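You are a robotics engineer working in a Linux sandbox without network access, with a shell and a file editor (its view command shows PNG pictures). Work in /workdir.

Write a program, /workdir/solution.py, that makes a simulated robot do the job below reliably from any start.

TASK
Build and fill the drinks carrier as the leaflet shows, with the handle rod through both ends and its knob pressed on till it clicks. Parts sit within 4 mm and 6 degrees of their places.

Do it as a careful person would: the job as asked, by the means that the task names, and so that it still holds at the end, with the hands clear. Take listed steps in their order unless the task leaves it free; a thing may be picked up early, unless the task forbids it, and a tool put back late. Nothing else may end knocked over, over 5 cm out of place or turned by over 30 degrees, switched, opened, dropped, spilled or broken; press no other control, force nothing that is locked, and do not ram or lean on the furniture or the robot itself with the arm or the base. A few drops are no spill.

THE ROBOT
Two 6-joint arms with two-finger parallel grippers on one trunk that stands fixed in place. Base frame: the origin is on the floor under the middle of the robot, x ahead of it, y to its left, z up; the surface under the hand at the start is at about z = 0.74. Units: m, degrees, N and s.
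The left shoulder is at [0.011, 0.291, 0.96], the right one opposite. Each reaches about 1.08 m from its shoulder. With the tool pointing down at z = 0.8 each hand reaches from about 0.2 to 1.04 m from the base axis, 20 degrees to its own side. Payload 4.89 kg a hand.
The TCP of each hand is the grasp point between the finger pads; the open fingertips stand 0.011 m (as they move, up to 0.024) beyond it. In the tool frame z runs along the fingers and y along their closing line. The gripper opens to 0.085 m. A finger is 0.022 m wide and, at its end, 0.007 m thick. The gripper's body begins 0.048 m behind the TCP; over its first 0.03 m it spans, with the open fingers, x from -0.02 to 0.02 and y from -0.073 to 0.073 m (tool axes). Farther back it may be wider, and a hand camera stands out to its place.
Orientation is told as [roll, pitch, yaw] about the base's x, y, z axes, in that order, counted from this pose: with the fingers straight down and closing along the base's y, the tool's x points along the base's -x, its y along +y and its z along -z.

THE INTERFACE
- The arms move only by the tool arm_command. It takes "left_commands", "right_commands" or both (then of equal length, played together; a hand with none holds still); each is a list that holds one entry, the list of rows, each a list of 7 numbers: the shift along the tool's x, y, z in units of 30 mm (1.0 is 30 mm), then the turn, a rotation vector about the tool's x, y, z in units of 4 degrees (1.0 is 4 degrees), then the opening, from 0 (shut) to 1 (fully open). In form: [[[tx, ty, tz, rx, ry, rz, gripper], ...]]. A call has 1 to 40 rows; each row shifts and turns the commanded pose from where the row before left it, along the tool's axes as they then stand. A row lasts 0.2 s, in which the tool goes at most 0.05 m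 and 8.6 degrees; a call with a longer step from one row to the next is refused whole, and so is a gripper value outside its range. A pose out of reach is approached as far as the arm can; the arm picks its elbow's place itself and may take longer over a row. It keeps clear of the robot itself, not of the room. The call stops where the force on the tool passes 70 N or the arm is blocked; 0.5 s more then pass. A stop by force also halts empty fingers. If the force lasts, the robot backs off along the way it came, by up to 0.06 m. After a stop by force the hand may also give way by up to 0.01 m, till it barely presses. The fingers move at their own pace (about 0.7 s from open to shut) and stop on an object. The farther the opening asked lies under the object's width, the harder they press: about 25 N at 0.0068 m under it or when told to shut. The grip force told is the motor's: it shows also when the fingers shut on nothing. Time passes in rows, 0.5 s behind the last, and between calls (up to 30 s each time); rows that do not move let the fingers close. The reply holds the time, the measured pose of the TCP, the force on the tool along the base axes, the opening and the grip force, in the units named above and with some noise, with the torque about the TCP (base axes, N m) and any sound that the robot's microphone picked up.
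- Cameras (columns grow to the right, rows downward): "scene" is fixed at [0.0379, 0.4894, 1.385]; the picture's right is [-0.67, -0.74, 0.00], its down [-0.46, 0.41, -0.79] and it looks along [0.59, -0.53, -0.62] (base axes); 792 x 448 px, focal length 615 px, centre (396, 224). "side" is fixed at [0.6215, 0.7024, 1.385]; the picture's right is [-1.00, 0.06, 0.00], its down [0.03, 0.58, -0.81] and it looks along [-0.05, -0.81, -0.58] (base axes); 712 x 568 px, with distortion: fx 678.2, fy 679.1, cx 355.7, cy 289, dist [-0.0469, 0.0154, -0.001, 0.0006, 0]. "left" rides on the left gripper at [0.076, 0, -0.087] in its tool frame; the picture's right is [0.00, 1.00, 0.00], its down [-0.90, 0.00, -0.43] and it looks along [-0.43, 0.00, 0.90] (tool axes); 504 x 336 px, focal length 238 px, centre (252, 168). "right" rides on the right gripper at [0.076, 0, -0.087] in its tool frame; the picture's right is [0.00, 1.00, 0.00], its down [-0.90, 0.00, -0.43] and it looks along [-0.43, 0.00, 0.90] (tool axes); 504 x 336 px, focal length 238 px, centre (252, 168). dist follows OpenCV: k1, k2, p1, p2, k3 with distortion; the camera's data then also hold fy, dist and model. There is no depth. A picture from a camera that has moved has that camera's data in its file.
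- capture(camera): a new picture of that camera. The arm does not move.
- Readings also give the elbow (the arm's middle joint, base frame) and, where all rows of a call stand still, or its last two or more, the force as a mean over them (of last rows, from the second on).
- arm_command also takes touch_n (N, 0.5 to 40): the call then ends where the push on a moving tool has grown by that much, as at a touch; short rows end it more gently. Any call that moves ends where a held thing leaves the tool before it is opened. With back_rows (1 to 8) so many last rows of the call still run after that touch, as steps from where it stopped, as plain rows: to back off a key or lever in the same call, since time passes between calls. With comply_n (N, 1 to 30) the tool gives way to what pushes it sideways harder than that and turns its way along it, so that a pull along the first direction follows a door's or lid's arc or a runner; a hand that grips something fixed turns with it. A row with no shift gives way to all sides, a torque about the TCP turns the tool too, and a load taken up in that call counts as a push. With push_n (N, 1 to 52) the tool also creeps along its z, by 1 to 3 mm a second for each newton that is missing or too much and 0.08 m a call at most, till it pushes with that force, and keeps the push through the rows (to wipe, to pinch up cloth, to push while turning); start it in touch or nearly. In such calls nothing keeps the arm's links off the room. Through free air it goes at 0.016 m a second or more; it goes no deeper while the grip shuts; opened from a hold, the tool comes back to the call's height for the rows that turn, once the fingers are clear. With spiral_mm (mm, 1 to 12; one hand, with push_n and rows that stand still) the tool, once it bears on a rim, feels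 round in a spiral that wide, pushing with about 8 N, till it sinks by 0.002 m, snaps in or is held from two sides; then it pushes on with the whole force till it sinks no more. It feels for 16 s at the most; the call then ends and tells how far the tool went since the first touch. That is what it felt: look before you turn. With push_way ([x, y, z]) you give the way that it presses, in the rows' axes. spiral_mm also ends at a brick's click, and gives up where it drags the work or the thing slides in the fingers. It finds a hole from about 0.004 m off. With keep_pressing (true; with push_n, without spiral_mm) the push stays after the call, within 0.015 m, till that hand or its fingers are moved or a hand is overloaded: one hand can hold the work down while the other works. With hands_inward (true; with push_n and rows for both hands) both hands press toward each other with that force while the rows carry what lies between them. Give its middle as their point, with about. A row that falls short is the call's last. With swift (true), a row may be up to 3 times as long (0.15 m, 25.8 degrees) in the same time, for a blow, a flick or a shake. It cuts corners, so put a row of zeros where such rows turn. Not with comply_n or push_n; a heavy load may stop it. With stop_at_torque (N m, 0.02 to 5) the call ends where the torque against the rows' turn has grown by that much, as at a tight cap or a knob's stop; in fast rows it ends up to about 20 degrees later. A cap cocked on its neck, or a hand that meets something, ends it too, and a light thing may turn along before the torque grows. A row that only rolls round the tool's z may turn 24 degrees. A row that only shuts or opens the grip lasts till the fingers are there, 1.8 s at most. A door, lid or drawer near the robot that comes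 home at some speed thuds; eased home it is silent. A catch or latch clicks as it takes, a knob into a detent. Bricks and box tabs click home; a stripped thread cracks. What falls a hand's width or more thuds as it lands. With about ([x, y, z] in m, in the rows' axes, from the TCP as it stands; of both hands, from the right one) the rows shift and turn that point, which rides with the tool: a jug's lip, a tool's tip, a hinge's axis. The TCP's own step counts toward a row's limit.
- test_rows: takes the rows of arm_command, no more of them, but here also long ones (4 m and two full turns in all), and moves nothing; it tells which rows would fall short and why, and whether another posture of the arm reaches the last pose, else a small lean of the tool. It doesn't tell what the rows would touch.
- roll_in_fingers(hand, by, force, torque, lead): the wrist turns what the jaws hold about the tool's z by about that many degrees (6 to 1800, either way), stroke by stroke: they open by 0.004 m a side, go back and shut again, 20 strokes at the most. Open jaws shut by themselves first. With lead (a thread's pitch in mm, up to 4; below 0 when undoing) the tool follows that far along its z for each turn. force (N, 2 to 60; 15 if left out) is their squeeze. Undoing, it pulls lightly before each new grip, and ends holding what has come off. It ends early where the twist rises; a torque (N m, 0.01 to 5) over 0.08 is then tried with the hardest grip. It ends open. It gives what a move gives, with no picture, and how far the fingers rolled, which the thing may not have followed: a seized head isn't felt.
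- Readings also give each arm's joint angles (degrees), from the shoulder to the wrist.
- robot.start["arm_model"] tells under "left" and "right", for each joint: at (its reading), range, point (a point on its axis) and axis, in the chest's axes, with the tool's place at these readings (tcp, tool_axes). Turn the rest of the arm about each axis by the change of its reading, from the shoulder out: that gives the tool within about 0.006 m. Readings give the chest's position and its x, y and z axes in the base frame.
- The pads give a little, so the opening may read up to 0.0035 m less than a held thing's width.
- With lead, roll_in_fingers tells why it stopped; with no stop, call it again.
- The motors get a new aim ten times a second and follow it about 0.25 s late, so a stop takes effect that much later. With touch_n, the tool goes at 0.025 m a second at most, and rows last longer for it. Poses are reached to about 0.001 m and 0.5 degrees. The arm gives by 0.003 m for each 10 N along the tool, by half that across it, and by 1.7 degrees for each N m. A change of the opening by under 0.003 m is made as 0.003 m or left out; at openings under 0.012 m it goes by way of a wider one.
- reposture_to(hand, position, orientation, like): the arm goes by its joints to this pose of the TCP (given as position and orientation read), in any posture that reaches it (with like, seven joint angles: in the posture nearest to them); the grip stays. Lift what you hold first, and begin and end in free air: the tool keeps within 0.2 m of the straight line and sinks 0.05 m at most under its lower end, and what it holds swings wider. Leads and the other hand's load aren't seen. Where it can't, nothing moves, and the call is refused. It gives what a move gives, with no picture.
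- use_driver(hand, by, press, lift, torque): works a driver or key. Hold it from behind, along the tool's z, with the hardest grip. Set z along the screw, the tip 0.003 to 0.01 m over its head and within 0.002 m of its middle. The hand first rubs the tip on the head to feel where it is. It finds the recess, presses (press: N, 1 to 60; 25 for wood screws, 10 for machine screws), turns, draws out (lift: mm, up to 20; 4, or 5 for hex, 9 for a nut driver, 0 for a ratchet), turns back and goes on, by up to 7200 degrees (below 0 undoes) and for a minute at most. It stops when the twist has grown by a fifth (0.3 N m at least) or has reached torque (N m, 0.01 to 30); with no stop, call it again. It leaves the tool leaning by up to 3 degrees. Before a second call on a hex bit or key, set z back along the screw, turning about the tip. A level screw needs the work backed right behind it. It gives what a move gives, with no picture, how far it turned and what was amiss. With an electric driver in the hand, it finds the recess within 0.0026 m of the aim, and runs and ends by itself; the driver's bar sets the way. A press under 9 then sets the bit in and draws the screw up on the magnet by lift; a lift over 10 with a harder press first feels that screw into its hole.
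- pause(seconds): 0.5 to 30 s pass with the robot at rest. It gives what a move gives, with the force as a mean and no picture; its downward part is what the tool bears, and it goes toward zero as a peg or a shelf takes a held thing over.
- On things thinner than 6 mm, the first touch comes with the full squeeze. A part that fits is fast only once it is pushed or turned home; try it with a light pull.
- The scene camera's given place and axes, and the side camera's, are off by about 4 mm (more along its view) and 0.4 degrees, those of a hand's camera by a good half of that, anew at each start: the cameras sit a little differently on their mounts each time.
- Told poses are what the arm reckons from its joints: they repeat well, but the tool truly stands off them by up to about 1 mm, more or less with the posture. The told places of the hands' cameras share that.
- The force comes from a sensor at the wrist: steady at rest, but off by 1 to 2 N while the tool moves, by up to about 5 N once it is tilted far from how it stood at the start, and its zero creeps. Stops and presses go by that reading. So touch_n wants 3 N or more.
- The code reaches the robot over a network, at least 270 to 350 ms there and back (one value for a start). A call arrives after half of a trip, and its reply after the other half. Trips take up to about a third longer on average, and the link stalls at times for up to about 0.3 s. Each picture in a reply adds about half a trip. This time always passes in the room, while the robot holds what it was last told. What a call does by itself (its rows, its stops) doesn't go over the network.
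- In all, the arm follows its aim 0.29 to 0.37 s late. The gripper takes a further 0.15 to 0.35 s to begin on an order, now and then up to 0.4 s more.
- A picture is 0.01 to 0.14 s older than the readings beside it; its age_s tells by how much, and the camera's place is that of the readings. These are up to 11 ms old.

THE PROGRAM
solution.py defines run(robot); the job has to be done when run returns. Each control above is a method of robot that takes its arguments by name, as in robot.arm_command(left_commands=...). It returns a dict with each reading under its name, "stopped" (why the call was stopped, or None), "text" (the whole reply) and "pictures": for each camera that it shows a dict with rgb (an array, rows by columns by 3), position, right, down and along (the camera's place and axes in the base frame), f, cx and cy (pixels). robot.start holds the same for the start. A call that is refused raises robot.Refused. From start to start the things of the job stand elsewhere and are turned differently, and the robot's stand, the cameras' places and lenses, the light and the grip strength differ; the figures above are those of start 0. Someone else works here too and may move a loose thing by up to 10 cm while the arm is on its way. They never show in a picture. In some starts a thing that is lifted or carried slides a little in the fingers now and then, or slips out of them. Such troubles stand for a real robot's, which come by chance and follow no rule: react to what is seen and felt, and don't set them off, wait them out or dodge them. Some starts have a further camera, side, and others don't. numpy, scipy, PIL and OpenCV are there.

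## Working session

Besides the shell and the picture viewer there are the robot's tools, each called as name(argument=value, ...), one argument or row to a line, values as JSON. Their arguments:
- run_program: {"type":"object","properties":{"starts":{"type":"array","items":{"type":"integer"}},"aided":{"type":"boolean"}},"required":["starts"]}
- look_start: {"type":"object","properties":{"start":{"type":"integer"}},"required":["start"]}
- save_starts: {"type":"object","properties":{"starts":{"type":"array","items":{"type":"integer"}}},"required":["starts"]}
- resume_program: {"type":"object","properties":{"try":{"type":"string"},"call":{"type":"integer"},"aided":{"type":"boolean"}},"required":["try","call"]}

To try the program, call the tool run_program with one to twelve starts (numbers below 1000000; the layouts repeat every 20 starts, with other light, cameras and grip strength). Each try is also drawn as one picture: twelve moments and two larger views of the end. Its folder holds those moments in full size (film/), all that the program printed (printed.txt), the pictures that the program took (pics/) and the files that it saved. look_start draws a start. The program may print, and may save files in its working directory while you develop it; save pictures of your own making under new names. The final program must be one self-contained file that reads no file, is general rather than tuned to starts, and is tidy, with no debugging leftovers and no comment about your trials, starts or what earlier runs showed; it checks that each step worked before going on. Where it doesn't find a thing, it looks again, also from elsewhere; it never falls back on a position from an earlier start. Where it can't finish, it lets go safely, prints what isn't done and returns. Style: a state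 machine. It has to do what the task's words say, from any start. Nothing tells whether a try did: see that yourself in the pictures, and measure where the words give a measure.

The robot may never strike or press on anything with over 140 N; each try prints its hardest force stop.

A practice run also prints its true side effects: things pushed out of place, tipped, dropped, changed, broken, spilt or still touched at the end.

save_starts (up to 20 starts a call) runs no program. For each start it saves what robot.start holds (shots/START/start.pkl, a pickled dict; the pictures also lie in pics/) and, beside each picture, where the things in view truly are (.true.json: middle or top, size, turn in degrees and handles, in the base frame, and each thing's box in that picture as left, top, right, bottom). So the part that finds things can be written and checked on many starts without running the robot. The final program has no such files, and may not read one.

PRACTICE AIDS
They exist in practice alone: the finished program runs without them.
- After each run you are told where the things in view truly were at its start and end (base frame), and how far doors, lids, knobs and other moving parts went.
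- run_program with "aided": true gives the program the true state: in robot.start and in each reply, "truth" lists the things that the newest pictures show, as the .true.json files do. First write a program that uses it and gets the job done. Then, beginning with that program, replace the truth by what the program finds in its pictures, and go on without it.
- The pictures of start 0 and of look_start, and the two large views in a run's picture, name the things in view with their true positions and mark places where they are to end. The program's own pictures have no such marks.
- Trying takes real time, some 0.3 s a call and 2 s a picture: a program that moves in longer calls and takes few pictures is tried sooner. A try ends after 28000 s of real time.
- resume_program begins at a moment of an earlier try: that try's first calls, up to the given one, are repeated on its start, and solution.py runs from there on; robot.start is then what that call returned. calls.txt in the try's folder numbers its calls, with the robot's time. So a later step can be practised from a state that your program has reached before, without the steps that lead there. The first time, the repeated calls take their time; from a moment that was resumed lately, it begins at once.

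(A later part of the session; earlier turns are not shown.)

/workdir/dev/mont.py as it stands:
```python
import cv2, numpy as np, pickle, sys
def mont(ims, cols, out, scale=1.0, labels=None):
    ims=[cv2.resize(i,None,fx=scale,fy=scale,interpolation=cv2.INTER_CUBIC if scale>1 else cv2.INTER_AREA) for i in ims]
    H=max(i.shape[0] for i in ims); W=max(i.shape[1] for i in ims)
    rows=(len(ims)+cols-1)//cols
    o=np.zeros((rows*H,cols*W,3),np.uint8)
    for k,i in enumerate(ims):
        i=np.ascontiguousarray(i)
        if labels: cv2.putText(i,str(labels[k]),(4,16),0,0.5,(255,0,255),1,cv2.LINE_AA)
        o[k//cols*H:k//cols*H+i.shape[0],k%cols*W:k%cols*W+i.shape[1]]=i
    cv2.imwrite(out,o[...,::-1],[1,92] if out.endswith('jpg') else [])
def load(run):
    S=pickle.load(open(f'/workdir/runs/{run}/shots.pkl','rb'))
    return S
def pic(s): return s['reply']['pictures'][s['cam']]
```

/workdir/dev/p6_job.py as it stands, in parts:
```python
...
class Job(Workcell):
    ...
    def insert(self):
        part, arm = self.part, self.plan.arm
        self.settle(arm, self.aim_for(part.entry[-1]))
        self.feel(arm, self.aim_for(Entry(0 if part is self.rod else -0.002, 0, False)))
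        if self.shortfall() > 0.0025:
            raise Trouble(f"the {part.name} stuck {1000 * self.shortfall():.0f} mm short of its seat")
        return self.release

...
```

View /workdir/tmp/a.jpg

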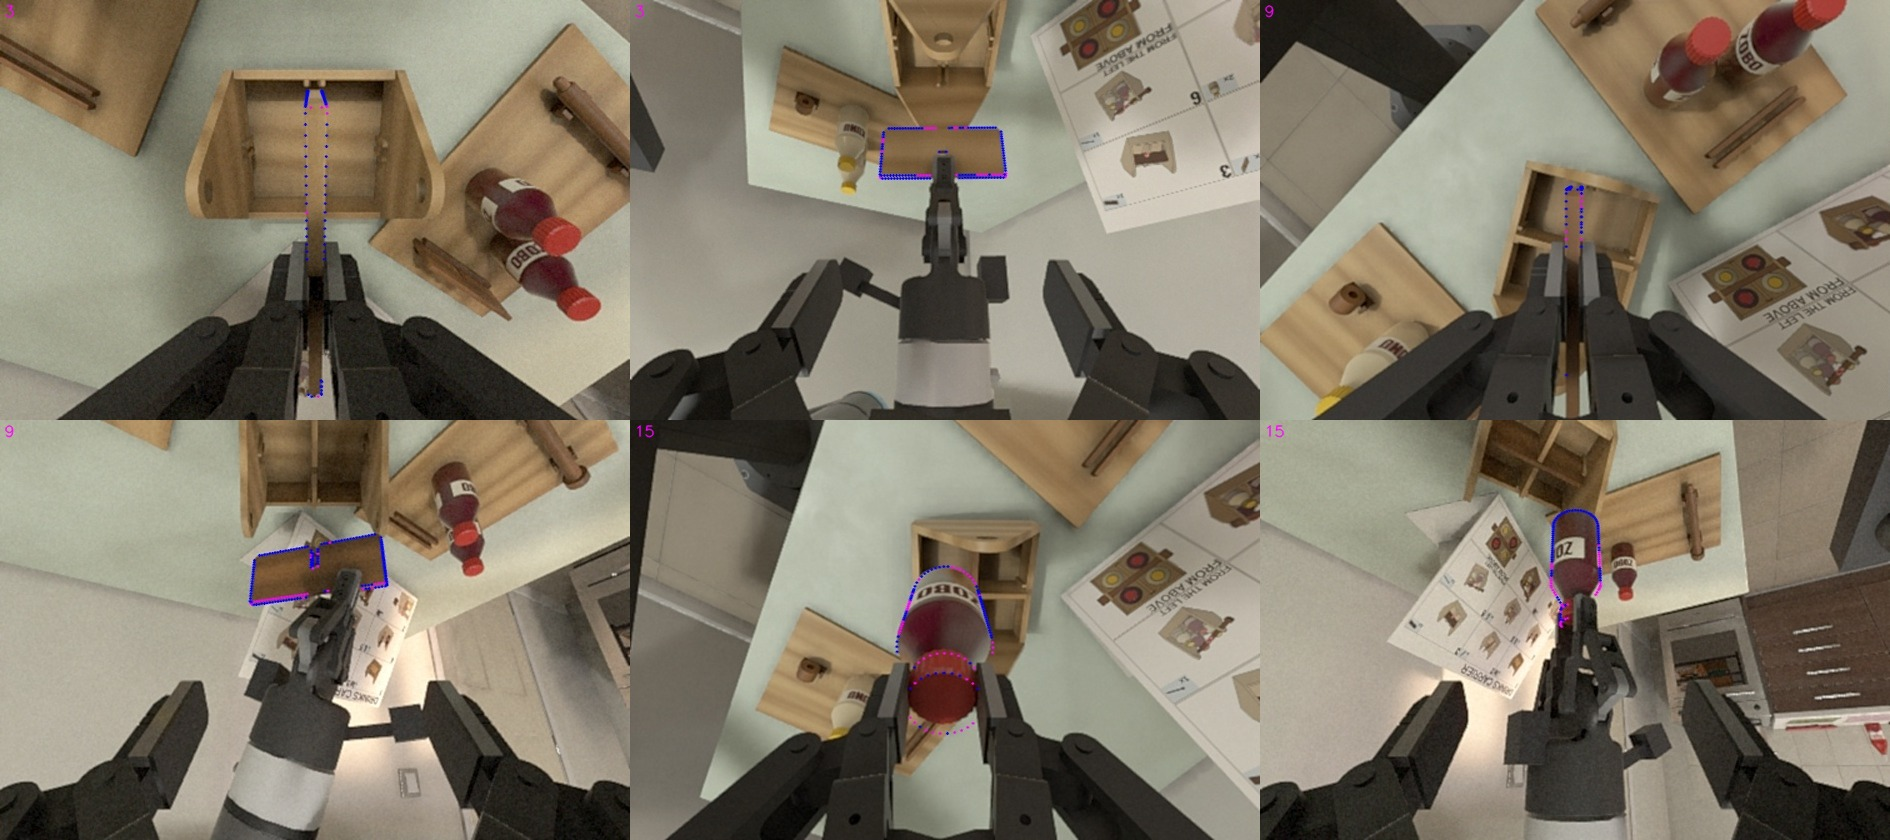

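```bash
cd /workdir; ls runs/009_start3/pics/*.png | tail -14 | xargs -n1 basename | tr '\n' ' '; python - <<'E'
import sys,glob; sys.path.insert(0,'dev')
from mont import *
fs=sorted(glob.glob('runs/009_start3/pics/*.png'))
g=lambda f:(255*(cv2.imread(f)[...,::-1]/255.)**.7).astype(np.uint8)
ims=[cv2.resize(g(fs[-1])[60:180,205:305],None,fx=6,fy=6,interpolation=cv2.INTER_CUBIC),cv2.resize(g(fs[-2])[100:260,190:320],None,fx=4.5,fy=4.5,interpolation=cv2.INTER_CUBIC),
 cv2.resize(g(fs[-6])[70:170,190:320],None,fx=5,fy=5,interpolation=cv2.INTER_CUBIC)]
mont(ims,3,'tmp/a.jpg')
E
```

```text
047_right.png 049_right.png 060_right.png 064_left.png 079_right.png 082_left.png 084_left.png 096_left.png 099_right.png 117_left.png 120_left.png 122_left.png 131_left.png 134_right.png 
```

View /workdir/tmp/a.jpg

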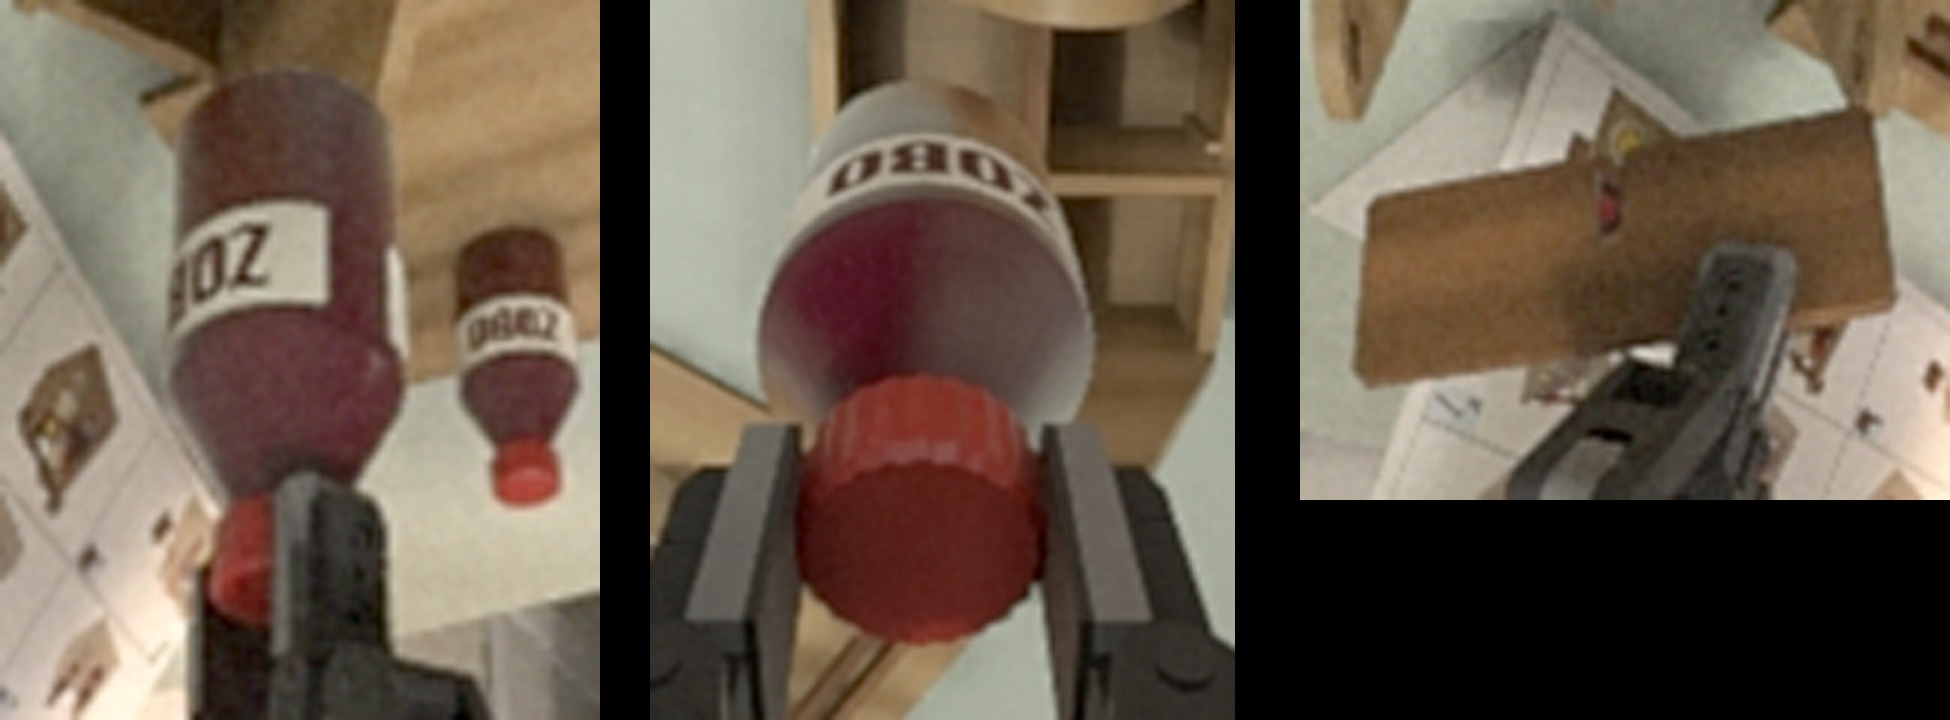

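```bash
cd /workdir/dev; ls; wc -l p*.py dbg.py; cat build.sh; cat p1_geom.py p2_models.py
```

```text
base.py
build.sh
cal.py
cal_carrier.py
cal_parts.py
cal_parts2.py
dbg.py
leaf.py
lib0.py
mont.py
p1_geom.py
p2_models.py
p3_vision.py
p4_arm.py
p5_cell.py
p6_job.py
show.py
stats.py
t_cal.py
t_plan.py
t_survey.py
tmpmod.py
  199 p1_geom.py
  151 p2_models.py
  232 p3_vision.py
  108 p4_arm.py
  175 p5_cell.py
  343 p6_job.py
   83 dbg.py
 1291 total
#!/bin/bash
cd /workdir/dev
cat p1_geom.py p2_models.py p4_arm.py p3_vision.py p5_cell.py p6_job.py > ../solution.py
[ "$1" = clean ] || cat dbg.py >> ../solution.py
cd ..; python -c "import solution"; rm -rf __pycache__
import collections
import functools
import itertools

import cv2
import numpy as np
from scipy.spatial import ConvexHull
from scipy.spatial.transform import Rotation

X, Y, Z = np.eye(3)
DOWN = np.diag([-1.0, 1.0, -1.0])
FAR = 0.06


# ---------------------------------------------------------------- poses (4 x 4 matrices)

def pose(place=(0, 0, 0), axes=None):
    m = np.eye(4)
    m[:3, 3] = place
    if axes is not None:
        m[:3, :3] = axes
    return m


def turn(axis, degrees):
    return Rotation.from_rotvec(np.radians(degrees) * np.asarray(axis, float)).as_matrix()


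def spin(axis, degrees):
    return pose(axes=turn(axis, degrees))


def inverse(m):
    return pose(-m[:3, :3].T @ m[:3, 3], m[:3, :3].T)


def apply(m, points):
    return np.asarray(points, float) @ m[:3, :3].T + m[:3, 3]


def shifted(m, by):
    return pose(by) @ m


def twist(six):
    return pose(six[:3], Rotation.from_rotvec(six[3:]).as_matrix())


def difference(a, b):
    """The shift and rotation vector, in a's axes, that lead from pose a to pose b."""
    m = inverse(a) @ b
    return np.concatenate([m[:3, 3], Rotation.from_matrix(m[:3, :3]).as_rotvec()])


def apart(a, b):
    """Distance (m) and angle (degrees) between two poses."""
    d = difference(a, b)
    return np.linalg.norm(d[:3]), np.degrees(np.linalg.norm(d[3:]))


def unit(v):
    return v / np.maximum(np.linalg.norm(v, axis=-1, keepdims=True), 1e-12)


def heading(v):
    return np.degrees(np.arctan2(v[1], v[0]))


def wrap(degrees):
    return (degrees + 180.0) % 360.0 - 180.0


def upright(x, y, z, yaw):
    return pose((x, y, z), turn(Z, yaw))


def lying(x, y, z, yaw):
    """A pose whose z axis is level and heads for yaw."""
    return upright(x, y, z, yaw) @ spin(Y, 90)


# ---------------------------------------------------------------- shapes

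def corners(xs, ys, zs):
    return np.array(list(itertools.product(xs, ys, zs)), float)


def ring(radius, z, count=12):
    a = (np.arange(count) + 0.5) * 2 * np.pi / count
    return np.stack([radius * np.cos(a), radius * np.sin(a), np.full(count, z)], 1)


class Shape:
    """Convex solids for hiding and clearance, the edges that a picture shows, and marks that show the colour."""

    def __init__(self, spacing=0.003):
        self.spacing = spacing
        self.solids, self.hulls, self.profiles = [], [], []
        self.points, self.tangents = np.zeros((0, 3)), np.zeros((0, 3))
        self.marks = np.zeros((0, 3))

    def solid(self, vertices):
        hull = ConvexHull(vertices)
        self.hulls.append(hull)
        self.solids.append(np.unique(np.round(hull.equations, 6), axis=0))

    def edge(self, *chain):
        chain = np.array(chain, float)
        run = np.concatenate([[0], np.cumsum(np.linalg.norm(np.diff(chain, axis=0), axis=1))])
        count = max(1, int(run[-1] / self.spacing))
        at = (np.arange(count) + 0.5) * run[-1] / count
        piece = np.searchsorted(run, at) - 1
        along = unit(chain[piece + 1] - chain[piece])
        self.points = np.vstack([self.points, chain[piece] + along * (at - run[piece])[:, None]])
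        self.tangents = np.vstack([self.tangents, along])

    def box(self, xs, ys, zs, edges=True):
        c = corners(xs, ys, zs)
        self.solid(c)
        if edges:
            for i, bit in itertools.product(range(8), (1, 2, 4)):
                if not i & bit:
                    self.edge(c[i], c[i | bit])

    def lathe(self, profile):
        """A convex body of revolution about z, from (z, radius) pairs with z rising."""
        self.solid(np.vstack([ring(r, z, 16) for z, r in profile]))
        self.profiles.append(np.array(profile, float))

    def circle(self, z, radius):
        points = ring(radius, z, 32)
        self.edge(*points, points[0])

    def outline(self, eye):
        """Points and tangents of all edges as seen from eye; hidden ones are still among them."""
        points, tangents = [self.points], [self.tangents]
        reach, bearing = max(np.hypot(eye[0], eye[1]), 1e-9), np.arctan2(eye[1], eye[0])
        for profile in self.profiles:
            slopes = np.diff(profile[:, 1]) / np.diff(profile[:, 0])
            for (z0, r0), (z1, r1), slope in zip(profile, profile[1:], slopes):
                cosine = (r0 + slope * (eye[2] - z0)) / reach
                count = int((z1 - z0) / self.spacing + 0.5)
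                if abs(cosine) < 1 and count:
                    for a in bearing + np.array([-1, 1]) * np.arccos(cosine):
                        ends = np.array([[r * np.cos(a), r * np.sin(a), z] for z, r in ((z0, r0), (z1, r1))])
                        points.append(ends[0] + np.outer((np.arange(count) + 0.5) / count, ends[1] - ends[0]))
                        tangents.append(np.tile(unit(ends[1] - ends[0]), (count, 1)))
            for i, (z, r) in enumerate(profile):
                rim = ring(r, z, max(8, int(2 * np.pi * r / self.spacing)))
                out, sight = rim * [1, 1, 0] / r, eye - rim
                below = -sight[:, 2] if i == 0 else (sight * (out - slopes[i - 1] * Z)).sum(1)
                above = sight[:, 2] if i == len(slopes) else (sight * (out - slopes[i] * Z)).sum(1)
                sharp = (i == 0 and abs(slopes[0]) < 0.4) or (i == len(slopes) and abs(slopes[-1]) < 0.4)
                seen = ((below > 0) | (above > 0)) if sharp else ((below > 0) != (above > 0))
                points.append(rim[seen])
                tangents.append(np.cross(Z, out[seen]))
        return np.vstack(points), np.vstack(tangents)

    def hides(self, eye, points, grown):
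        """Which of the points the solids, grown by that much, hide from eye."""
        hidden = np.zeros(len(points), bool)
        rays = points - eye
        for planes in self.solids:
            start = planes[:, :3] @ eye + planes[:, 3] - grown
            rate = rays @ planes[:, :3].T
            t = -start / np.where(np.abs(rate) < 1e-12, 1e-12, rate)
            enter = np.where(rate < -1e-12, t, 0).max(1)
            leave = np.where(rate >= -1e-12, t, 1).min(1)
            hidden |= np.maximum(enter, 0) < np.minimum(leave, 1)
        return hidden

    def clearance(self, points, radii=0.0):
        """A lower bound, up to FAR, of the distance from the solids to the nearest of these spheres."""
        radii = np.broadcast_to(radii, len(points))
        near = np.maximum(self.bounds[0] - points, points - self.bounds[1]).max(1) - radii < FAR
        if not near.any():
            return FAR
        points, radii = points[near], radii[near]
        return min(FAR, *(((points @ p[:, :3].T + p[:, 3]).max(1) - radii).min() for p in self.solids))

    def vertices(self):
        return np.vstack([hull.points[hull.vertices] for hull in self.hulls])

    def bounds(self):
        return np.array([self.vertices.min(0), self.vertices.max(0)])

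    def skin(self):
        """Points some 7 mm apart on the solids' surfaces."""
        found = [self.vertices]
        for hull in self.hulls:
            for a, b, c in hull.points[hull.simplices]:
                n = int(max(np.linalg.norm(b - a), np.linalg.norm(c - a), np.linalg.norm(c - b)) / 0.007) + 1
                i, j = np.triu_indices(n + 1)
                found.append(a + np.outer(i / n, b - a) + np.outer(1 - j / n, c - a))
        found = np.vstack(found)
        return found[np.unique(np.round(found / 0.006), axis=0, return_index=True)[1]]


# ---------------------------------------------------------------- the things of the job

TABLE = 0.74
BOARD_TOP = 0.0085
HALF_LENGTH, HALF_WIDTH, WALL, RIM, FLOOR = 0.079, 0.073, 0.008, 0.05, 0.0065
HOLE_HEIGHT, HOLE_RADIUS, CREST_RADIUS = 0.1503, 0.0087, 0.0188
CELL = np.array([0.037, 0.034, 0.0])
DIVIDER_HEIGHT, DIVIDER_THICKNESS = 0.06, 0.006
BOTTLE_HEIGHT, CAP_RADIUS = 0.1215, 0.015
SHAFT, PEG, HEAD, KNOB, KNOB_RADIUS = 0.16, 0.012, 0.018, 0.022, 0.014


def carrier_shape():
    """x runs along the rod; the origin is in the middle of the underside."""
    s = Shape(0.004)
    outer_x, outer_y = HALF_LENGTH - 0.0003, HALF_WIDTH - 0.0003
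    inner_x, inner_y = HALF_LENGTH - WALL, HALF_WIDTH - WALL
    rise = HOLE_HEIGHT - RIM
    first = np.arccos(CREST_RADIUS / np.hypot(outer_y, rise)) - np.arctan2(rise, outer_y)
    arc = np.linspace(first, np.pi - first, 13)
    crest = list(zip(CREST_RADIUS * np.cos(arc), HOLE_HEIGHT + CREST_RADIUS * np.sin(arc)))
    gable = [(outer_y, 0), (outer_y, RIM)] + crest + [(-outer_y, RIM), (-outer_y, 0)]
    s.box((-inner_x, inner_x), (-inner_y, inner_y), (0, FLOOR), edges=False)
    for k in (-1, 1):
        s.solid([(k * x, y, z) for x in (inner_x, outer_x) for y, z in gable])
        s.box((-inner_x, inner_x), (k * inner_y, k * outer_y), (0, RIM), edges=False)
        s.edge(*[(k * outer_x, y, z) for y, z in gable + gable[:1]])
        s.edge(*[(k * inner_x, y, z) for y, z in gable[1:-1]])
        s.edge((k * inner_x, -inner_y, FLOOR), (k * inner_x, inner_y, FLOOR))
        for y, z in ((outer_y, 0), (outer_y, RIM), (inner_y, RIM), (inner_y, FLOOR)):
            s.edge((-inner_x, k * y, z), (inner_x, k * y, z))
        for x in (inner_x, outer_x):
            hole = [(k * x, y, HOLE_HEIGHT + z) for y, z, _ in ring(HOLE_RADIUS, 0, 32)]
            s.edge(*hole, hole[0])
    s.marks = np.vstack([corners((-0.066, 0.066), (-0.06, 0.06), (0.01, 0.042)),
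                         corners((-0.075, 0.075), (-0.008, 0.008), (0.1, 0.13))])
    return s


def board_shape(cradles, inner, height):
    """A board with the divider's stand at +x and cradles, at the given y, at -x."""
    s = Shape(0.005)
    s.box((-0.1498, 0.1498), (-0.1098, 0.1098), (0, BOARD_TOP))
    for k in (-1, 1):
        s.box((0.11 + k * 0.0035, 0.11 + k * 0.0102), (-0.06, 0.06), (BOARD_TOP, 0.021))
        for y in cradles:
            s.box((k * inner - 0.1, k * (inner + 0.004) - 0.1), (y - 0.006, y + 0.006), (BOARD_TOP, height))
    s.marks = corners((-0.138, -0.07, 0.07, 0.138), (-0.098, -0.04, 0.04, 0.098), (BOARD_TOP,))
    return s


def divider_shape(half, slot_side):
    """x runs along the plate, z up; the slot opens upward (+1) or downward (-1)."""
    s = Shape(0.003)
    h, t, slot = DIVIDER_HEIGHT / 2, DIVIDER_THICKNESS / 2, 0.0036
    s.box((-half, half), (-t, t), (0, -slot_side * h), edges=False)
    for k in (-1, 1):
        s.box((k * slot, k * half), (-t, t), (-h, h), edges=False)
        s.edge((k * half, -t, h), (k * half, t, h))
        for y in (-t, t):
            s.edge((k * half, y, h), (k * half, y, 0.004 - h))
            s.edge((k * slot, y, 0), (k * slot, y, slot_side * (h - 0.004)))
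            s.edge((k * 0.006, y, h), (k * half, y, h))
            s.edge((k * 0.006, y, -h), (k * (half - 0.004), y, -h))
    s.marks = corners((0.008 - half, -0.02, 0.02, half - 0.008), (0,), (-0.022, 0, 0.022))
    return s


def bottle_shape():
    s = Shape(0.003)
    s.lathe([(0, 0.0252), (0.0775, 0.0252), (0.103, 0.012)])
    s.lathe([(0.107, CAP_RADIUS), (BOTTLE_HEIGHT, CAP_RADIUS)])
    s.marks = np.vstack([ring(0.009, 0.118, 4), ring(0.009, 0.111, 4)])
    return s


def rod_shape():
    """z runs from the head's inner face to the peg."""
    s = Shape(0.003)
    s.lathe([(-HEAD, 0.0108), (0.003 - HEAD, 0.0138), (0, 0.0138)])
    s.lathe([(0, 0.008), (SHAFT - 0.0025, 0.008), (SHAFT, 0.0063)])
    s.lathe([(SHAFT, 0.005), (SHAFT + PEG - 0.003, 0.005), (SHAFT + PEG, 0.0032)])
    s.marks = np.linspace((0, 0, -0.012), (0, 0, SHAFT), 10)
    return s


def knob_shape():
    """z points out of the bore; the origin is in its mouth."""
    s = Shape(0.002)
    s.lathe([(-KNOB, 0.0108), (0.003 - KNOB, 0.0138), (0, 0.0138)])
    s.circle(0, 0.0054)
    s.marks = ring(0.007, -KNOB / 2, 6)
    return s


def leaflet_shape():
    """The sheet leans back, toward +x, from its lower edge on the y axis; it has three rows of three drawings."""
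    s = Shape(0.012)
    at = lambda y, up: np.array([0.5 * up, y, 0.866 * up])
    sheet = [at(-0.21, 0), at(0.21, 0), at(0.21, 0.306), at(-0.21, 0.306)]
    s.solid(sheet + [(0.193, -0.21, 0), (0.193, 0.21, 0)])
    s.edge(*sheet, sheet[0])
    s.marks = np.array([at(y + dy, up + dup) for y in (-0.135, 0, 0.135) for up in (0.052, 0.137, 0.222)
                        for dy, dup in ((-0.012, -0.01), (0.012, -0.01), (0, 0.008))])
    return s


def trunk_shape():
    s = Shape()
    s.box((-0.2, 0.2), (-0.56, 0.56), (0.6, 0.8), edges=False)
    for y in (-0.291, 0.291):
        s.solid(np.vstack([ring(0.08, z) for z in (0.8, 1.04)]) + [0.011, y, 0])
    return s


# ---------------------------------------------------------------- the hand

FULL_GAP = 0.085
CAMERA = pose((0.0756, 0, -0.0868), np.stack([Y, unit(np.array([-0.9028, 0, -0.43])),
                                              unit(np.array([-0.43, 0, 0.9028]))], 1))


def fingertip(gap):
    """How far the fingertips stand beyond the TCP."""
    return np.interp(gap, (0, 0.028, 0.051, 0.07, FULL_GAP), (0.0238, 0.0236, 0.0208, 0.0162, 0.011))


@functools.cache
def hand_shape(gap_mm, with_camera=True):
    s = Shape()
    half, tip = gap_mm / 2000, fingertip(gap_mm / 1000)
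    knuckle_y = np.interp(half, (0.002, 0.014, 0.0425), (0.0635, 0.067, 0.072))
    knuckle_z = np.interp(half, (0.002, 0.014, 0.0425), (-0.064, -0.069, -0.088))
    for k in (-1, 1):
        s.solid(np.vstack([corners((-0.011, 0.011), (k * half, k * (half + 0.007)), (tip - 0.038, tip)),
                           corners((-0.008, 0.008), (k * (half + 0.013),), (tip - 0.038, tip - 0.006))]))
        outer = [(half, tip - 0.038), (half + 0.031, tip - 0.043), (knuckle_y, knuckle_z + 0.004),
                 (knuckle_y - 0.003, knuckle_z - 0.005), (0.04, -0.088), (0.008, -0.08)]
        s.solid([(x, k * y, z) for x in (-0.014, 0.014) for y, z in outer])
        inner = [(half + 0.001, tip - 0.039), (half + 0.013, tip - 0.039), (0.02, -0.084), (0.007, -0.078)]
        s.solid([(x, k * y, z) for x in (-0.0195, 0.0195) for y, z in inner])
    s.solid([(x, k * y, z) for x in (-0.016, 0.016) for k in (-1, 1)
             for y, z in ((0.022, -0.048), (0.042, -0.08), (0.038, -0.104))])
    s.solid(np.vstack([ring(0.039, -0.102), ring(0.039, -0.2)]))
    s.box((-0.056, -0.03), (-0.018, 0.018), (-0.121, -0.082), edges=False)
    if with_camera:
        s.solid(apply(CAMERA, corners((-0.016, 0.016), (-0.015, 0.015), (-0.024, 0.001))))
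        s.solid(apply(CAMERA, corners((-0.006, 0.006), (0, 0.06), (-0.024, -0.012))))
    return s
```

```bash
cd /workdir/dev; cat p4_arm.py p3_vision.py
```

```text
# ---------------------------------------------------------------- the arms

ROW_SHIFT, ROW_TURN = 0.03, np.radians(4.0)


class Arm:
    """One arm with its hand: what it reads, what it was last told, and its kinematics."""

    def __init__(self, name, start):
        self.name = name
        self.side = 1 if name == "left" else -1
        model = start["arm_model"][name]
        p, axis = np.array(model["point"]) + start["chest position"], np.array(model["axis"])
        lateral = axis[1]
        self.base = p[0]
        self.offsets = [float((p[i] - p[0]) @ lateral) for i in (1, 3, 5)]
        self.upper, self.fore = (np.linalg.norm(np.cross(p[b] - p[a], lateral)) for a, b in ((1, 3), (3, 4)))
        wrist_to_tool = np.array(model["tcp"]) + start["chest position"] - p[5]
        self.wrist, self.tool = abs(wrist_to_tool @ axis[5]), abs(wrist_to_tool @ axis[6])
        picture = start["pictures"][name]
        self.focal, self.centre = picture["f"], np.array([picture["cx"], picture["cy"]]) - 0.5
        self.size = np.array(picture["rgb"].shape[1::-1])
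        self.mount = np.eye(4)
        self.tool_offset, self.camera_offset = np.zeros(3), np.zeros(3)
        self.held = self.grip = None
        self.read(start)
        self.aim = self.pose
        self.opening = min(self.gap, FULL_GAP)

    def read(self, reply):
        get = lambda key: reply[f"{self.name}_{key}"]
        self.reading = pose(get("position"), Rotation.from_euler("xyz", get("orientation"), True).as_matrix() @ DOWN)
        self.gap, self.force = get("finger_gap"), np.array(get("ft_force"))
        if self.held:
            self.held.pose = self.pose @ self.grip

    @property
    def pose(self):
        return shifted(self.reading, self.tool_offset)

    def posture(self, tool):
        """The arm's bearing, the wrist's twist, the links as (end, end, radius), and whether it reaches."""
        z = tool[:3, 2]
        centre = tool[:3, 3] - self.tool * z
        out = centre - self.base
        bearing = np.arctan2(out[1], out[0]) - np.arcsin(np.clip(self.offsets[2] / np.hypot(*out[:2]), -1, 1))
        ahead, lateral = np.array([np.cos(bearing), np.sin(bearing), 0]), np.array([-np.sin(bearing), np.cos(bearing), 0])
        forward = unit(np.cross(z, lateral))
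        twisted = np.degrees(np.arctan2(tool[:3, 0] @ np.cross(z, forward), -tool[:3, 0] @ forward))
        wrist = centre - self.wrist * forward
        run, rise = (wrist - self.base) @ ahead, wrist[2] - self.base[2]
        span = np.hypot(run, rise)
        lift = np.arctan2(rise, run) + np.arccos(np.clip(
            (span ** 2 + self.upper ** 2 - self.fore ** 2) / (2 * span * self.upper), -1, 1))
        elbow = self.base + self.upper * (np.cos(lift) * ahead + np.sin(lift) * Z)
        upper, fore = self.offsets[0] * lateral, self.offsets[1] * lateral
        outward = self.side * lateral
        hinge = wrist + (self.offsets[1] - self.offsets[2]) * lateral
        links = [(tool[:3, 3] - 0.2 * z, centre - 0.025 * z, 0.042), (centre, wrist - 0.025 * forward, 0.042),
                 (wrist, hinge + 0.025 * outward, 0.042), (hinge, elbow + fore, 0.045),
                 (elbow + fore, elbow + upper, 0.062), (elbow + upper, self.base + upper, 0.058)]
        reaches = (0.19 < span < self.upper + self.fore - 0.015 and run > 0.1 and abs(twisted) < 171
                   and abs(z @ lateral) < 0.9 and np.cross(forward, lateral) @ unit(wrist - elbow) < 0.64)
        return np.degrees(bearing), twisted, links, reaches

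    def lean_and_yaw(self, tool):
        """The tool's orientation as a lean from straight down and a yaw that keeps the wrist within its range."""
        axis = np.cross(-Z, tool[:3, 2])
        lean = unit(axis) * np.arctan2(np.linalg.norm(axis), -tool[2, 2])
        yaw = heading(-Rotation.from_rotvec(-lean).apply(tool[:3, 0]))
        bearing, twisted = self.posture(tool)[:2]
        return np.append(lean, np.radians(bearing + twisted + wrap(yaw - bearing - twisted)))

    def line(self, start, goal, step, turn_step=7.5):
        """Poses on the straight way from start to goal."""
        a, b = self.lean_and_yaw(start), self.lean_and_yaw(goal)
        angle = np.degrees(np.linalg.norm(b[:3] - a[:3]) + abs(b[3] - a[3]))
        count = int(max(apart(start, goal)[0] / step, angle / turn_step)) + 1
        way = []
        for t in np.arange(1, count + 1) / count:
            c = a + t * (b - a)
            way.append(pose(start[:3, 3] + t * (goal - start)[:3, 3],
                            Rotation.from_rotvec(c[:3]).as_matrix() @ turn(Z, np.degrees(c[3])) @ DOWN))
        return way

    def rows(self, way):
        steps = [difference(a, b) for a, b in zip([self.aim] + way, way)]
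        return [[*map(float, d[:3] / ROW_SHIFT), *map(float, d[3:] / ROW_TURN), float(self.opening / FULL_GAP)]
                for d in steps]


def link_points(links):
    """Spheres (centre and radius) that fill the links."""
    return np.vstack([np.column_stack([np.linspace(a, b, int(np.linalg.norm(b - a) / 0.025) + 2),
                                       np.full(int(np.linalg.norm(b - a) / 0.025) + 2, r)]) for a, b, r in links])


def tool_pose(place, yaw=0.0, pitch=0.0):
    """The tool pointing down, pitched about its closing line (positive: the camera rises) and then yawed."""
    return pose(place, turn(Z, yaw) @ turn(Y, pitch) @ DOWN)


def looking_at(point, distance, yaw, pitch, row=0.0):
    """The tool pose that shows a point at that distance, `row` focal lengths above the picture's middle."""
    tool = tool_pose((0, 0, 0), yaw, pitch)
    return shifted(tool, point - apply(tool @ CAMERA, distance * unit(np.array([0, -row, 1.0]))))


# ---------------------------------------------------------------- seeing

COLOURS = {"wood": (30, 13, 0.26, 0.08), "red": (2, 11, 0.5, 0.33), "yellow": (51, 11, 0.5, 0.3),
           "print": (25, 30, 0.14, 0.08)}
DIRECTIONS = 8


class Body:
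    """A thing of the job: its model, and its pose as last seen or, while it is held, as the hand carries it."""

    def __init__(self, name, shape, colour="wood"):
        self.name, self.shape, self.colour = name, shape, colour
        self.pose = None


class Sight:
    """What a hand's camera can see while the tools stand at the given poses."""

    def __init__(self, arm, tools):
        self.arm, self.told = arm, tools[arm] @ CAMERA
        self.hands = [(hand_shape(round(1000 * a.gap), a is not arm), tool) for a, tool in tools.items()]
        self.links = np.vstack([link_points(a.posture(tool)[2][a is arm:]) for a, tool in tools.items()])

    @property
    def camera(self):
        return self.told @ self.arm.mount

    def project(self, points):
        q = apply(inverse(self.camera), points)
        return q[..., :2] / np.maximum(q[..., 2:], 1e-3) * self.arm.focal + self.arm.centre

    def shows(self, points, bodies):
        """Which of the points lie in the picture, hidden neither by the robot nor by the bodies."""
        eye, pixels = self.camera[:3, 3], self.project(points)
        shown = ((pixels > 3) & (pixels < self.arm.size - 4)).all(1)
        blocks = [(shape, at, 0.0015) for shape, at in self.hands] + [(b.shape, b.pose, 0.0002) for b in bodies]
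        for shape, at, grown in blocks:
            back = inverse(at)
            shown[shown] = ~shape.hides(apply(back, eye), apply(back, points[shown]), grown)
        rays, centres = points - eye, self.links[:, :3] - eye
        along = np.clip(rays @ centres.T / (rays ** 2).sum(1)[:, None], 0, 1)
        return shown & (np.linalg.norm(rays[:, None] * along[..., None] - centres, axis=2) > self.links[:, 3]).all(1)

    def edges_of(self, shape, at, bodies):
        """The visible edge points of a shape at that pose, their pixels and the edges' normals in the picture."""
        eye = apply(inverse(at), self.camera[:3, 3])
        points, tangents = shape.outline(eye)
        keep = ~shape.hides(eye, points, -0.0004)
        keep[keep] = self.shows(apply(at, points[keep]), bodies)
        points, ends = apply(at, points[keep]), apply(at, points[keep] + 1e-4 * tangents[keep])
        pixels = self.project(points)
        return points, pixels, unit(self.project(ends) - pixels)[:, ::-1] * [1, -1]

    def pulls(self, points, normals):
        """By how many pixels each edge moves along its normal for each metre that its point moves."""
        q = apply(inverse(self.camera), points)
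        pull = np.column_stack([normals, -(normals * q[:, :2]).sum(1) / q[:, 2]]) * self.arm.focal / q[:, 2:]
        return pull @ self.camera[:3, :3].T


def leverage(frame, points, pulls):
    """The same for shifts along a frame's axes and turns about them."""
    pulls = pulls @ frame[:3, :3]
    return np.hstack([pulls, np.cross(apply(inverse(frame), points), pulls)])


class View(Sight):
    """A picture from a hand's camera."""

    def __init__(self, picture, arm, arms):
        super().__init__(arm, {a: a.pose for a in arms})
        axes = np.stack([picture[key] for key in ("right", "down", "along")], 1)
        self.told = pose(picture["position"] + arm.camera_offset, Rotation.from_matrix(axes).as_matrix())
        self.tool, self.rgb, self._colours = arm.pose, picture["rgb"], {}
        gain = np.clip(160 / (np.percentile(self.rgb.max(2), 70) + 1), 0.8, 2)
        smooth = cv2.GaussianBlur((self.rgb * gain).astype(np.float32), (0, 0), 0.6)
        self.slopes = [cv2.Sobel(smooth, -1, 1, 0) / 8, cv2.Sobel(smooth, -1, 0, 1) / 8]

    def slide(self, pixels, normals, reach):
        """The shift in the picture, of up to `reach` pixels, that lays these edges best on those it shows."""
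        shifts = corners(range(-reach, reach + 1), range(-reach, reach + 1), (0,))[:, :2]
        at = np.clip(pixels + shifts[:, None] + 0.5, 0, self.arm.size - 1).astype(np.intp)
        scores = self.edge_maps[direction(normals), at[..., 1], at[..., 0]].mean(1)
        return shifts[np.argmax(scores - 0.05 * (shifts ** 2).sum(1) / reach ** 2)]

    def match(self, pixels, normals, reach):
        """How far along each normal the best edge lies, and how much it counts (0 to 1)."""
        steps = np.arange(-reach - 0.5, reach + 0.51, 0.5)
        slope = 0
        for aside in (-1.5, 0, 1.5):
            starts = pixels + aside * normals[:, ::-1] * [1, -1]
            where = (starts[:, None] + normals[:, None] * steps[:, None]).astype(np.float32)
            for picture, part in zip(self.slopes, normals.T):
                slope = slope + cv2.remap(picture, where, None, cv2.INTER_CUBIC) * part[:, None, None] / 3
        g = np.linalg.norm(slope, axis=2)
        inner = g[:, 1:-1]
        merit = (inner > g[:, :-2]) * (inner >= g[:, 2:]) * inner / (inner + 8) * np.exp(-0.5 * (steps[1:-1] / reach) ** 2)
        row, k = np.arange(len(g)), merit.argmax(1) + 1
        before, peak, after = g[row, k - 1], g[row, k], g[row, k + 1]
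        offset = steps[k] + np.clip(0.25 * (before - after) / np.minimum(before - 2 * peak + after, -1e-6), -0.5, 0.5)
        return offset, np.clip((peak - 2) / 10, 0, 1) * (merit.max(1) > 0)

    def clear(self):
        """1 for the pixels that the hands leave free."""
        free = np.ones(self.rgb.shape[:2], np.uint8)
        for shape, at in self.hands:
            for hull in shape.hulls:
                points = apply(at, hull.points)
                if apply(inverse(self.camera), points)[:, 2].min() > 0.005:
                    cv2.fillConvexPoly(free, cv2.convexHull(self.project(points).round().astype(np.int32)), 0)
        free[[0, -1]] = free[:, [0, -1]] = 0
        return cv2.erode(free, np.ones((7, 7), np.uint8)).astype(np.float32)

    def colour(self, name):
        """How much each pixel has that colour (0 to 1)."""
        if name not in self._colours:
            hue, width, saturation, value = COLOURS[name]
            h, s, v = cv2.split(cv2.cvtColor(cv2.GaussianBlur(self.rgb, (0, 0), 1).astype(np.float32) / 255, cv2.COLOR_RGB2HSV))
            ramps = (width - np.abs(wrap(h - hue))) / 6, (s - saturation) / 0.1, (v - value) / 0.08
            self._colours[name] = np.prod([np.clip(r + 0.5, 0, 1) for r in ramps], axis=0)
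        return self._colours[name]

    def edge_maps(self):
        """For each direction, how well an edge across it shows near each pixel; below 0 where none does."""
        gx, gy = self.slopes
        maps = []
        for a in np.arange(DIRECTIONS, dtype=np.float32) * np.pi / DIRECTIONS:
            across = np.linalg.norm(gx * np.cos(a) + gy * np.sin(a), axis=2)
            along = np.linalg.norm(gy * np.cos(a) - gx * np.sin(a), axis=2)
            net = np.maximum(across - 1.5 * along - 1, 0)
            maps.append((cv2.GaussianBlur(cv2.dilate(net / (net + 6), np.ones((3, 3))), (0, 0), 1) - 0.25) * self.clear)
        return np.array(maps)

    def lookup(self, points):
        """Rows and columns of the points' pixels, held to the picture's border."""
        pixels = np.clip(self.project(points) + 0.5, 0, self.arm.size - 1).astype(np.intp)
        return pixels[..., 1], pixels[..., 0]


def direction(normals):
    return np.round(np.arctan2(normals[:, 1], normals[:, 0]) * DIRECTIONS / np.pi).astype(int) % DIRECTIONS


def search(body, views, rests, places, count=6):
    """The likeliest distinct poses of a body: one of the rest poses, shifted to one of the places."""
    paints = [(view.colour(body.colour) - 0.45) * view.clear for view in views]
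    paint = np.array([sum(p[view.lookup(places[:, None] + apply(rest, body.shape.marks))].mean(1)
                          for view, p in zip(views, paints)) for rest in rests])
    chosen = paint > max(0.05, 0.2 * paint.max())
    tiles = np.unique(np.floor(places / 0.15), axis=0, return_inverse=True)[1].ravel()
    scores = np.full(paint.shape, -9.0)
    for i, rest in enumerate(rests):
        for tile in np.unique(tiles[chosen[i]]):
            these = np.flatnonzero(chosen[i] & (tiles == tile))
            middle = places[these].mean(0)
            scores[i, these] = 0.4 * paint[i, these]
            for view in views:
                eye = apply(inverse(shifted(rest, middle)), view.camera[:3, 3])
                points, tangents = body.shape.outline(eye)
                some = np.arange(0, len(points), len(points) // 160 + 1)
                some = some[~body.shape.hides(eye, points[some], -0.0004)]
                points, ends = apply(rest, points[some]), apply(rest, points[some] + 1e-4 * tangents[some])
                run = view.project(ends + middle) - view.project(points + middle)
                rows, columns = view.lookup(places[these, None] + points)
                scores[i, these] += view.edge_maps[direction(run[:, ::-1] * [1, -1]), rows, columns].mean(1)
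    found = []
    for flat in np.argsort(-scores, axis=None)[:2000]:
        i, j = np.unravel_index(flat, scores.shape)
        if scores[i, j] <= 0 or len(found) == count:
            break
        at = shifted(rests[i], places[j])
        if all(np.abs(apply(at, body.shape.marks) - apply(other, body.shape.marks)).max() > 0.02 for other in found):
            found.append(at)
    return found


def grid(middle, half_x, half_y, step):
    xs, ys = (np.arange(-half, half + step / 2, step) for half in (half_x, half_y))
    return corners(middle[0] + xs, middle[1] + ys, (0,))


def slack(x, y, z, roll, pitch, yaw):
    """How far a pose may be off: along three axes in mm, and about them in degrees."""
    return np.array([x / 1000, y / 1000, z / 1000, *np.radians([roll, pitch, yaw])])


Fit = collections.namedtuple("Fit", "pose support count")
STANDING = slack(10, 10, 0.4, 0.1, 0.1, 5)
MOUNT_SLACK = slack(3, 3, 3, 0.3, 0.3, 0.3)


def fit(body, guess, views, others, spread=STANDING, axes=None, slide=10, calibrate=()):
    """Moves a guessed pose till the model's edges lie on those in the pictures.

    spread holds in the frame `axes`: upright at the guess, if none is given. The camera mounts of the arms in
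    `calibrate` are found along with the pose. The support is the share of the visible edges that were found.
    """
    frame = pose(guess[:3, 3]) if axes is None else axes
    stiffness = 1 / np.concatenate([spread] + [MOUNT_SLACK] * len(calibrate)) ** 2
    x = np.concatenate([np.zeros(6)] + [difference(np.eye(4), arm.mount) for arm in calibrate])
    at = guess
    for reach in (4, 4, 3, 2, 1.5):
        rows, misses, weights, shifts = [], [], [], []
        for view in views:
            points, pixels, normals = view.edges_of(body.shape, at, others)
            if len(points) < 8:
                continue
            shift = view.slide(pixels, normals, slide) if slide else np.zeros(2)
            offset, weight = view.match(pixels + shift, normals, reach)
            pulls = view.pulls(points, normals)
            rows.append(np.hstack([leverage(frame, points, pulls)] +
                                  [leverage(view.camera, points, -pulls) * (arm is view.arm) for arm in calibrate]))
            shifts.append(normals @ shift)
            misses.append(offset + shifts[-1])
            weights.append(weight)
        if not rows:
            return Fit(guess, 0.0, 0)
        rows, misses, weights = np.vstack(rows), np.concatenate(misses), np.concatenate(weights)
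        left, slide = misses - np.concatenate(shifts), 0
        for _ in range(6):
            w = weights / (1 + (left / (reach / 4)) ** 2) ** 1.5
            step = np.linalg.solve(rows.T @ (rows * w[:, None]) + np.diag(stiffness), rows.T @ (w * misses) - stiffness * x)
            left = misses - rows @ step
        x = x + step
        at = frame @ twist(x[:6]) @ inverse(frame) @ guess
        for i, arm in enumerate(calibrate, 1):
            arm.mount = twist(x[6 * i:6 * i + 6])
    return Fit(at, float(np.mean(np.sqrt(weights) * np.exp(-0.5 * (left / 0.8) ** 2))), len(left))
```

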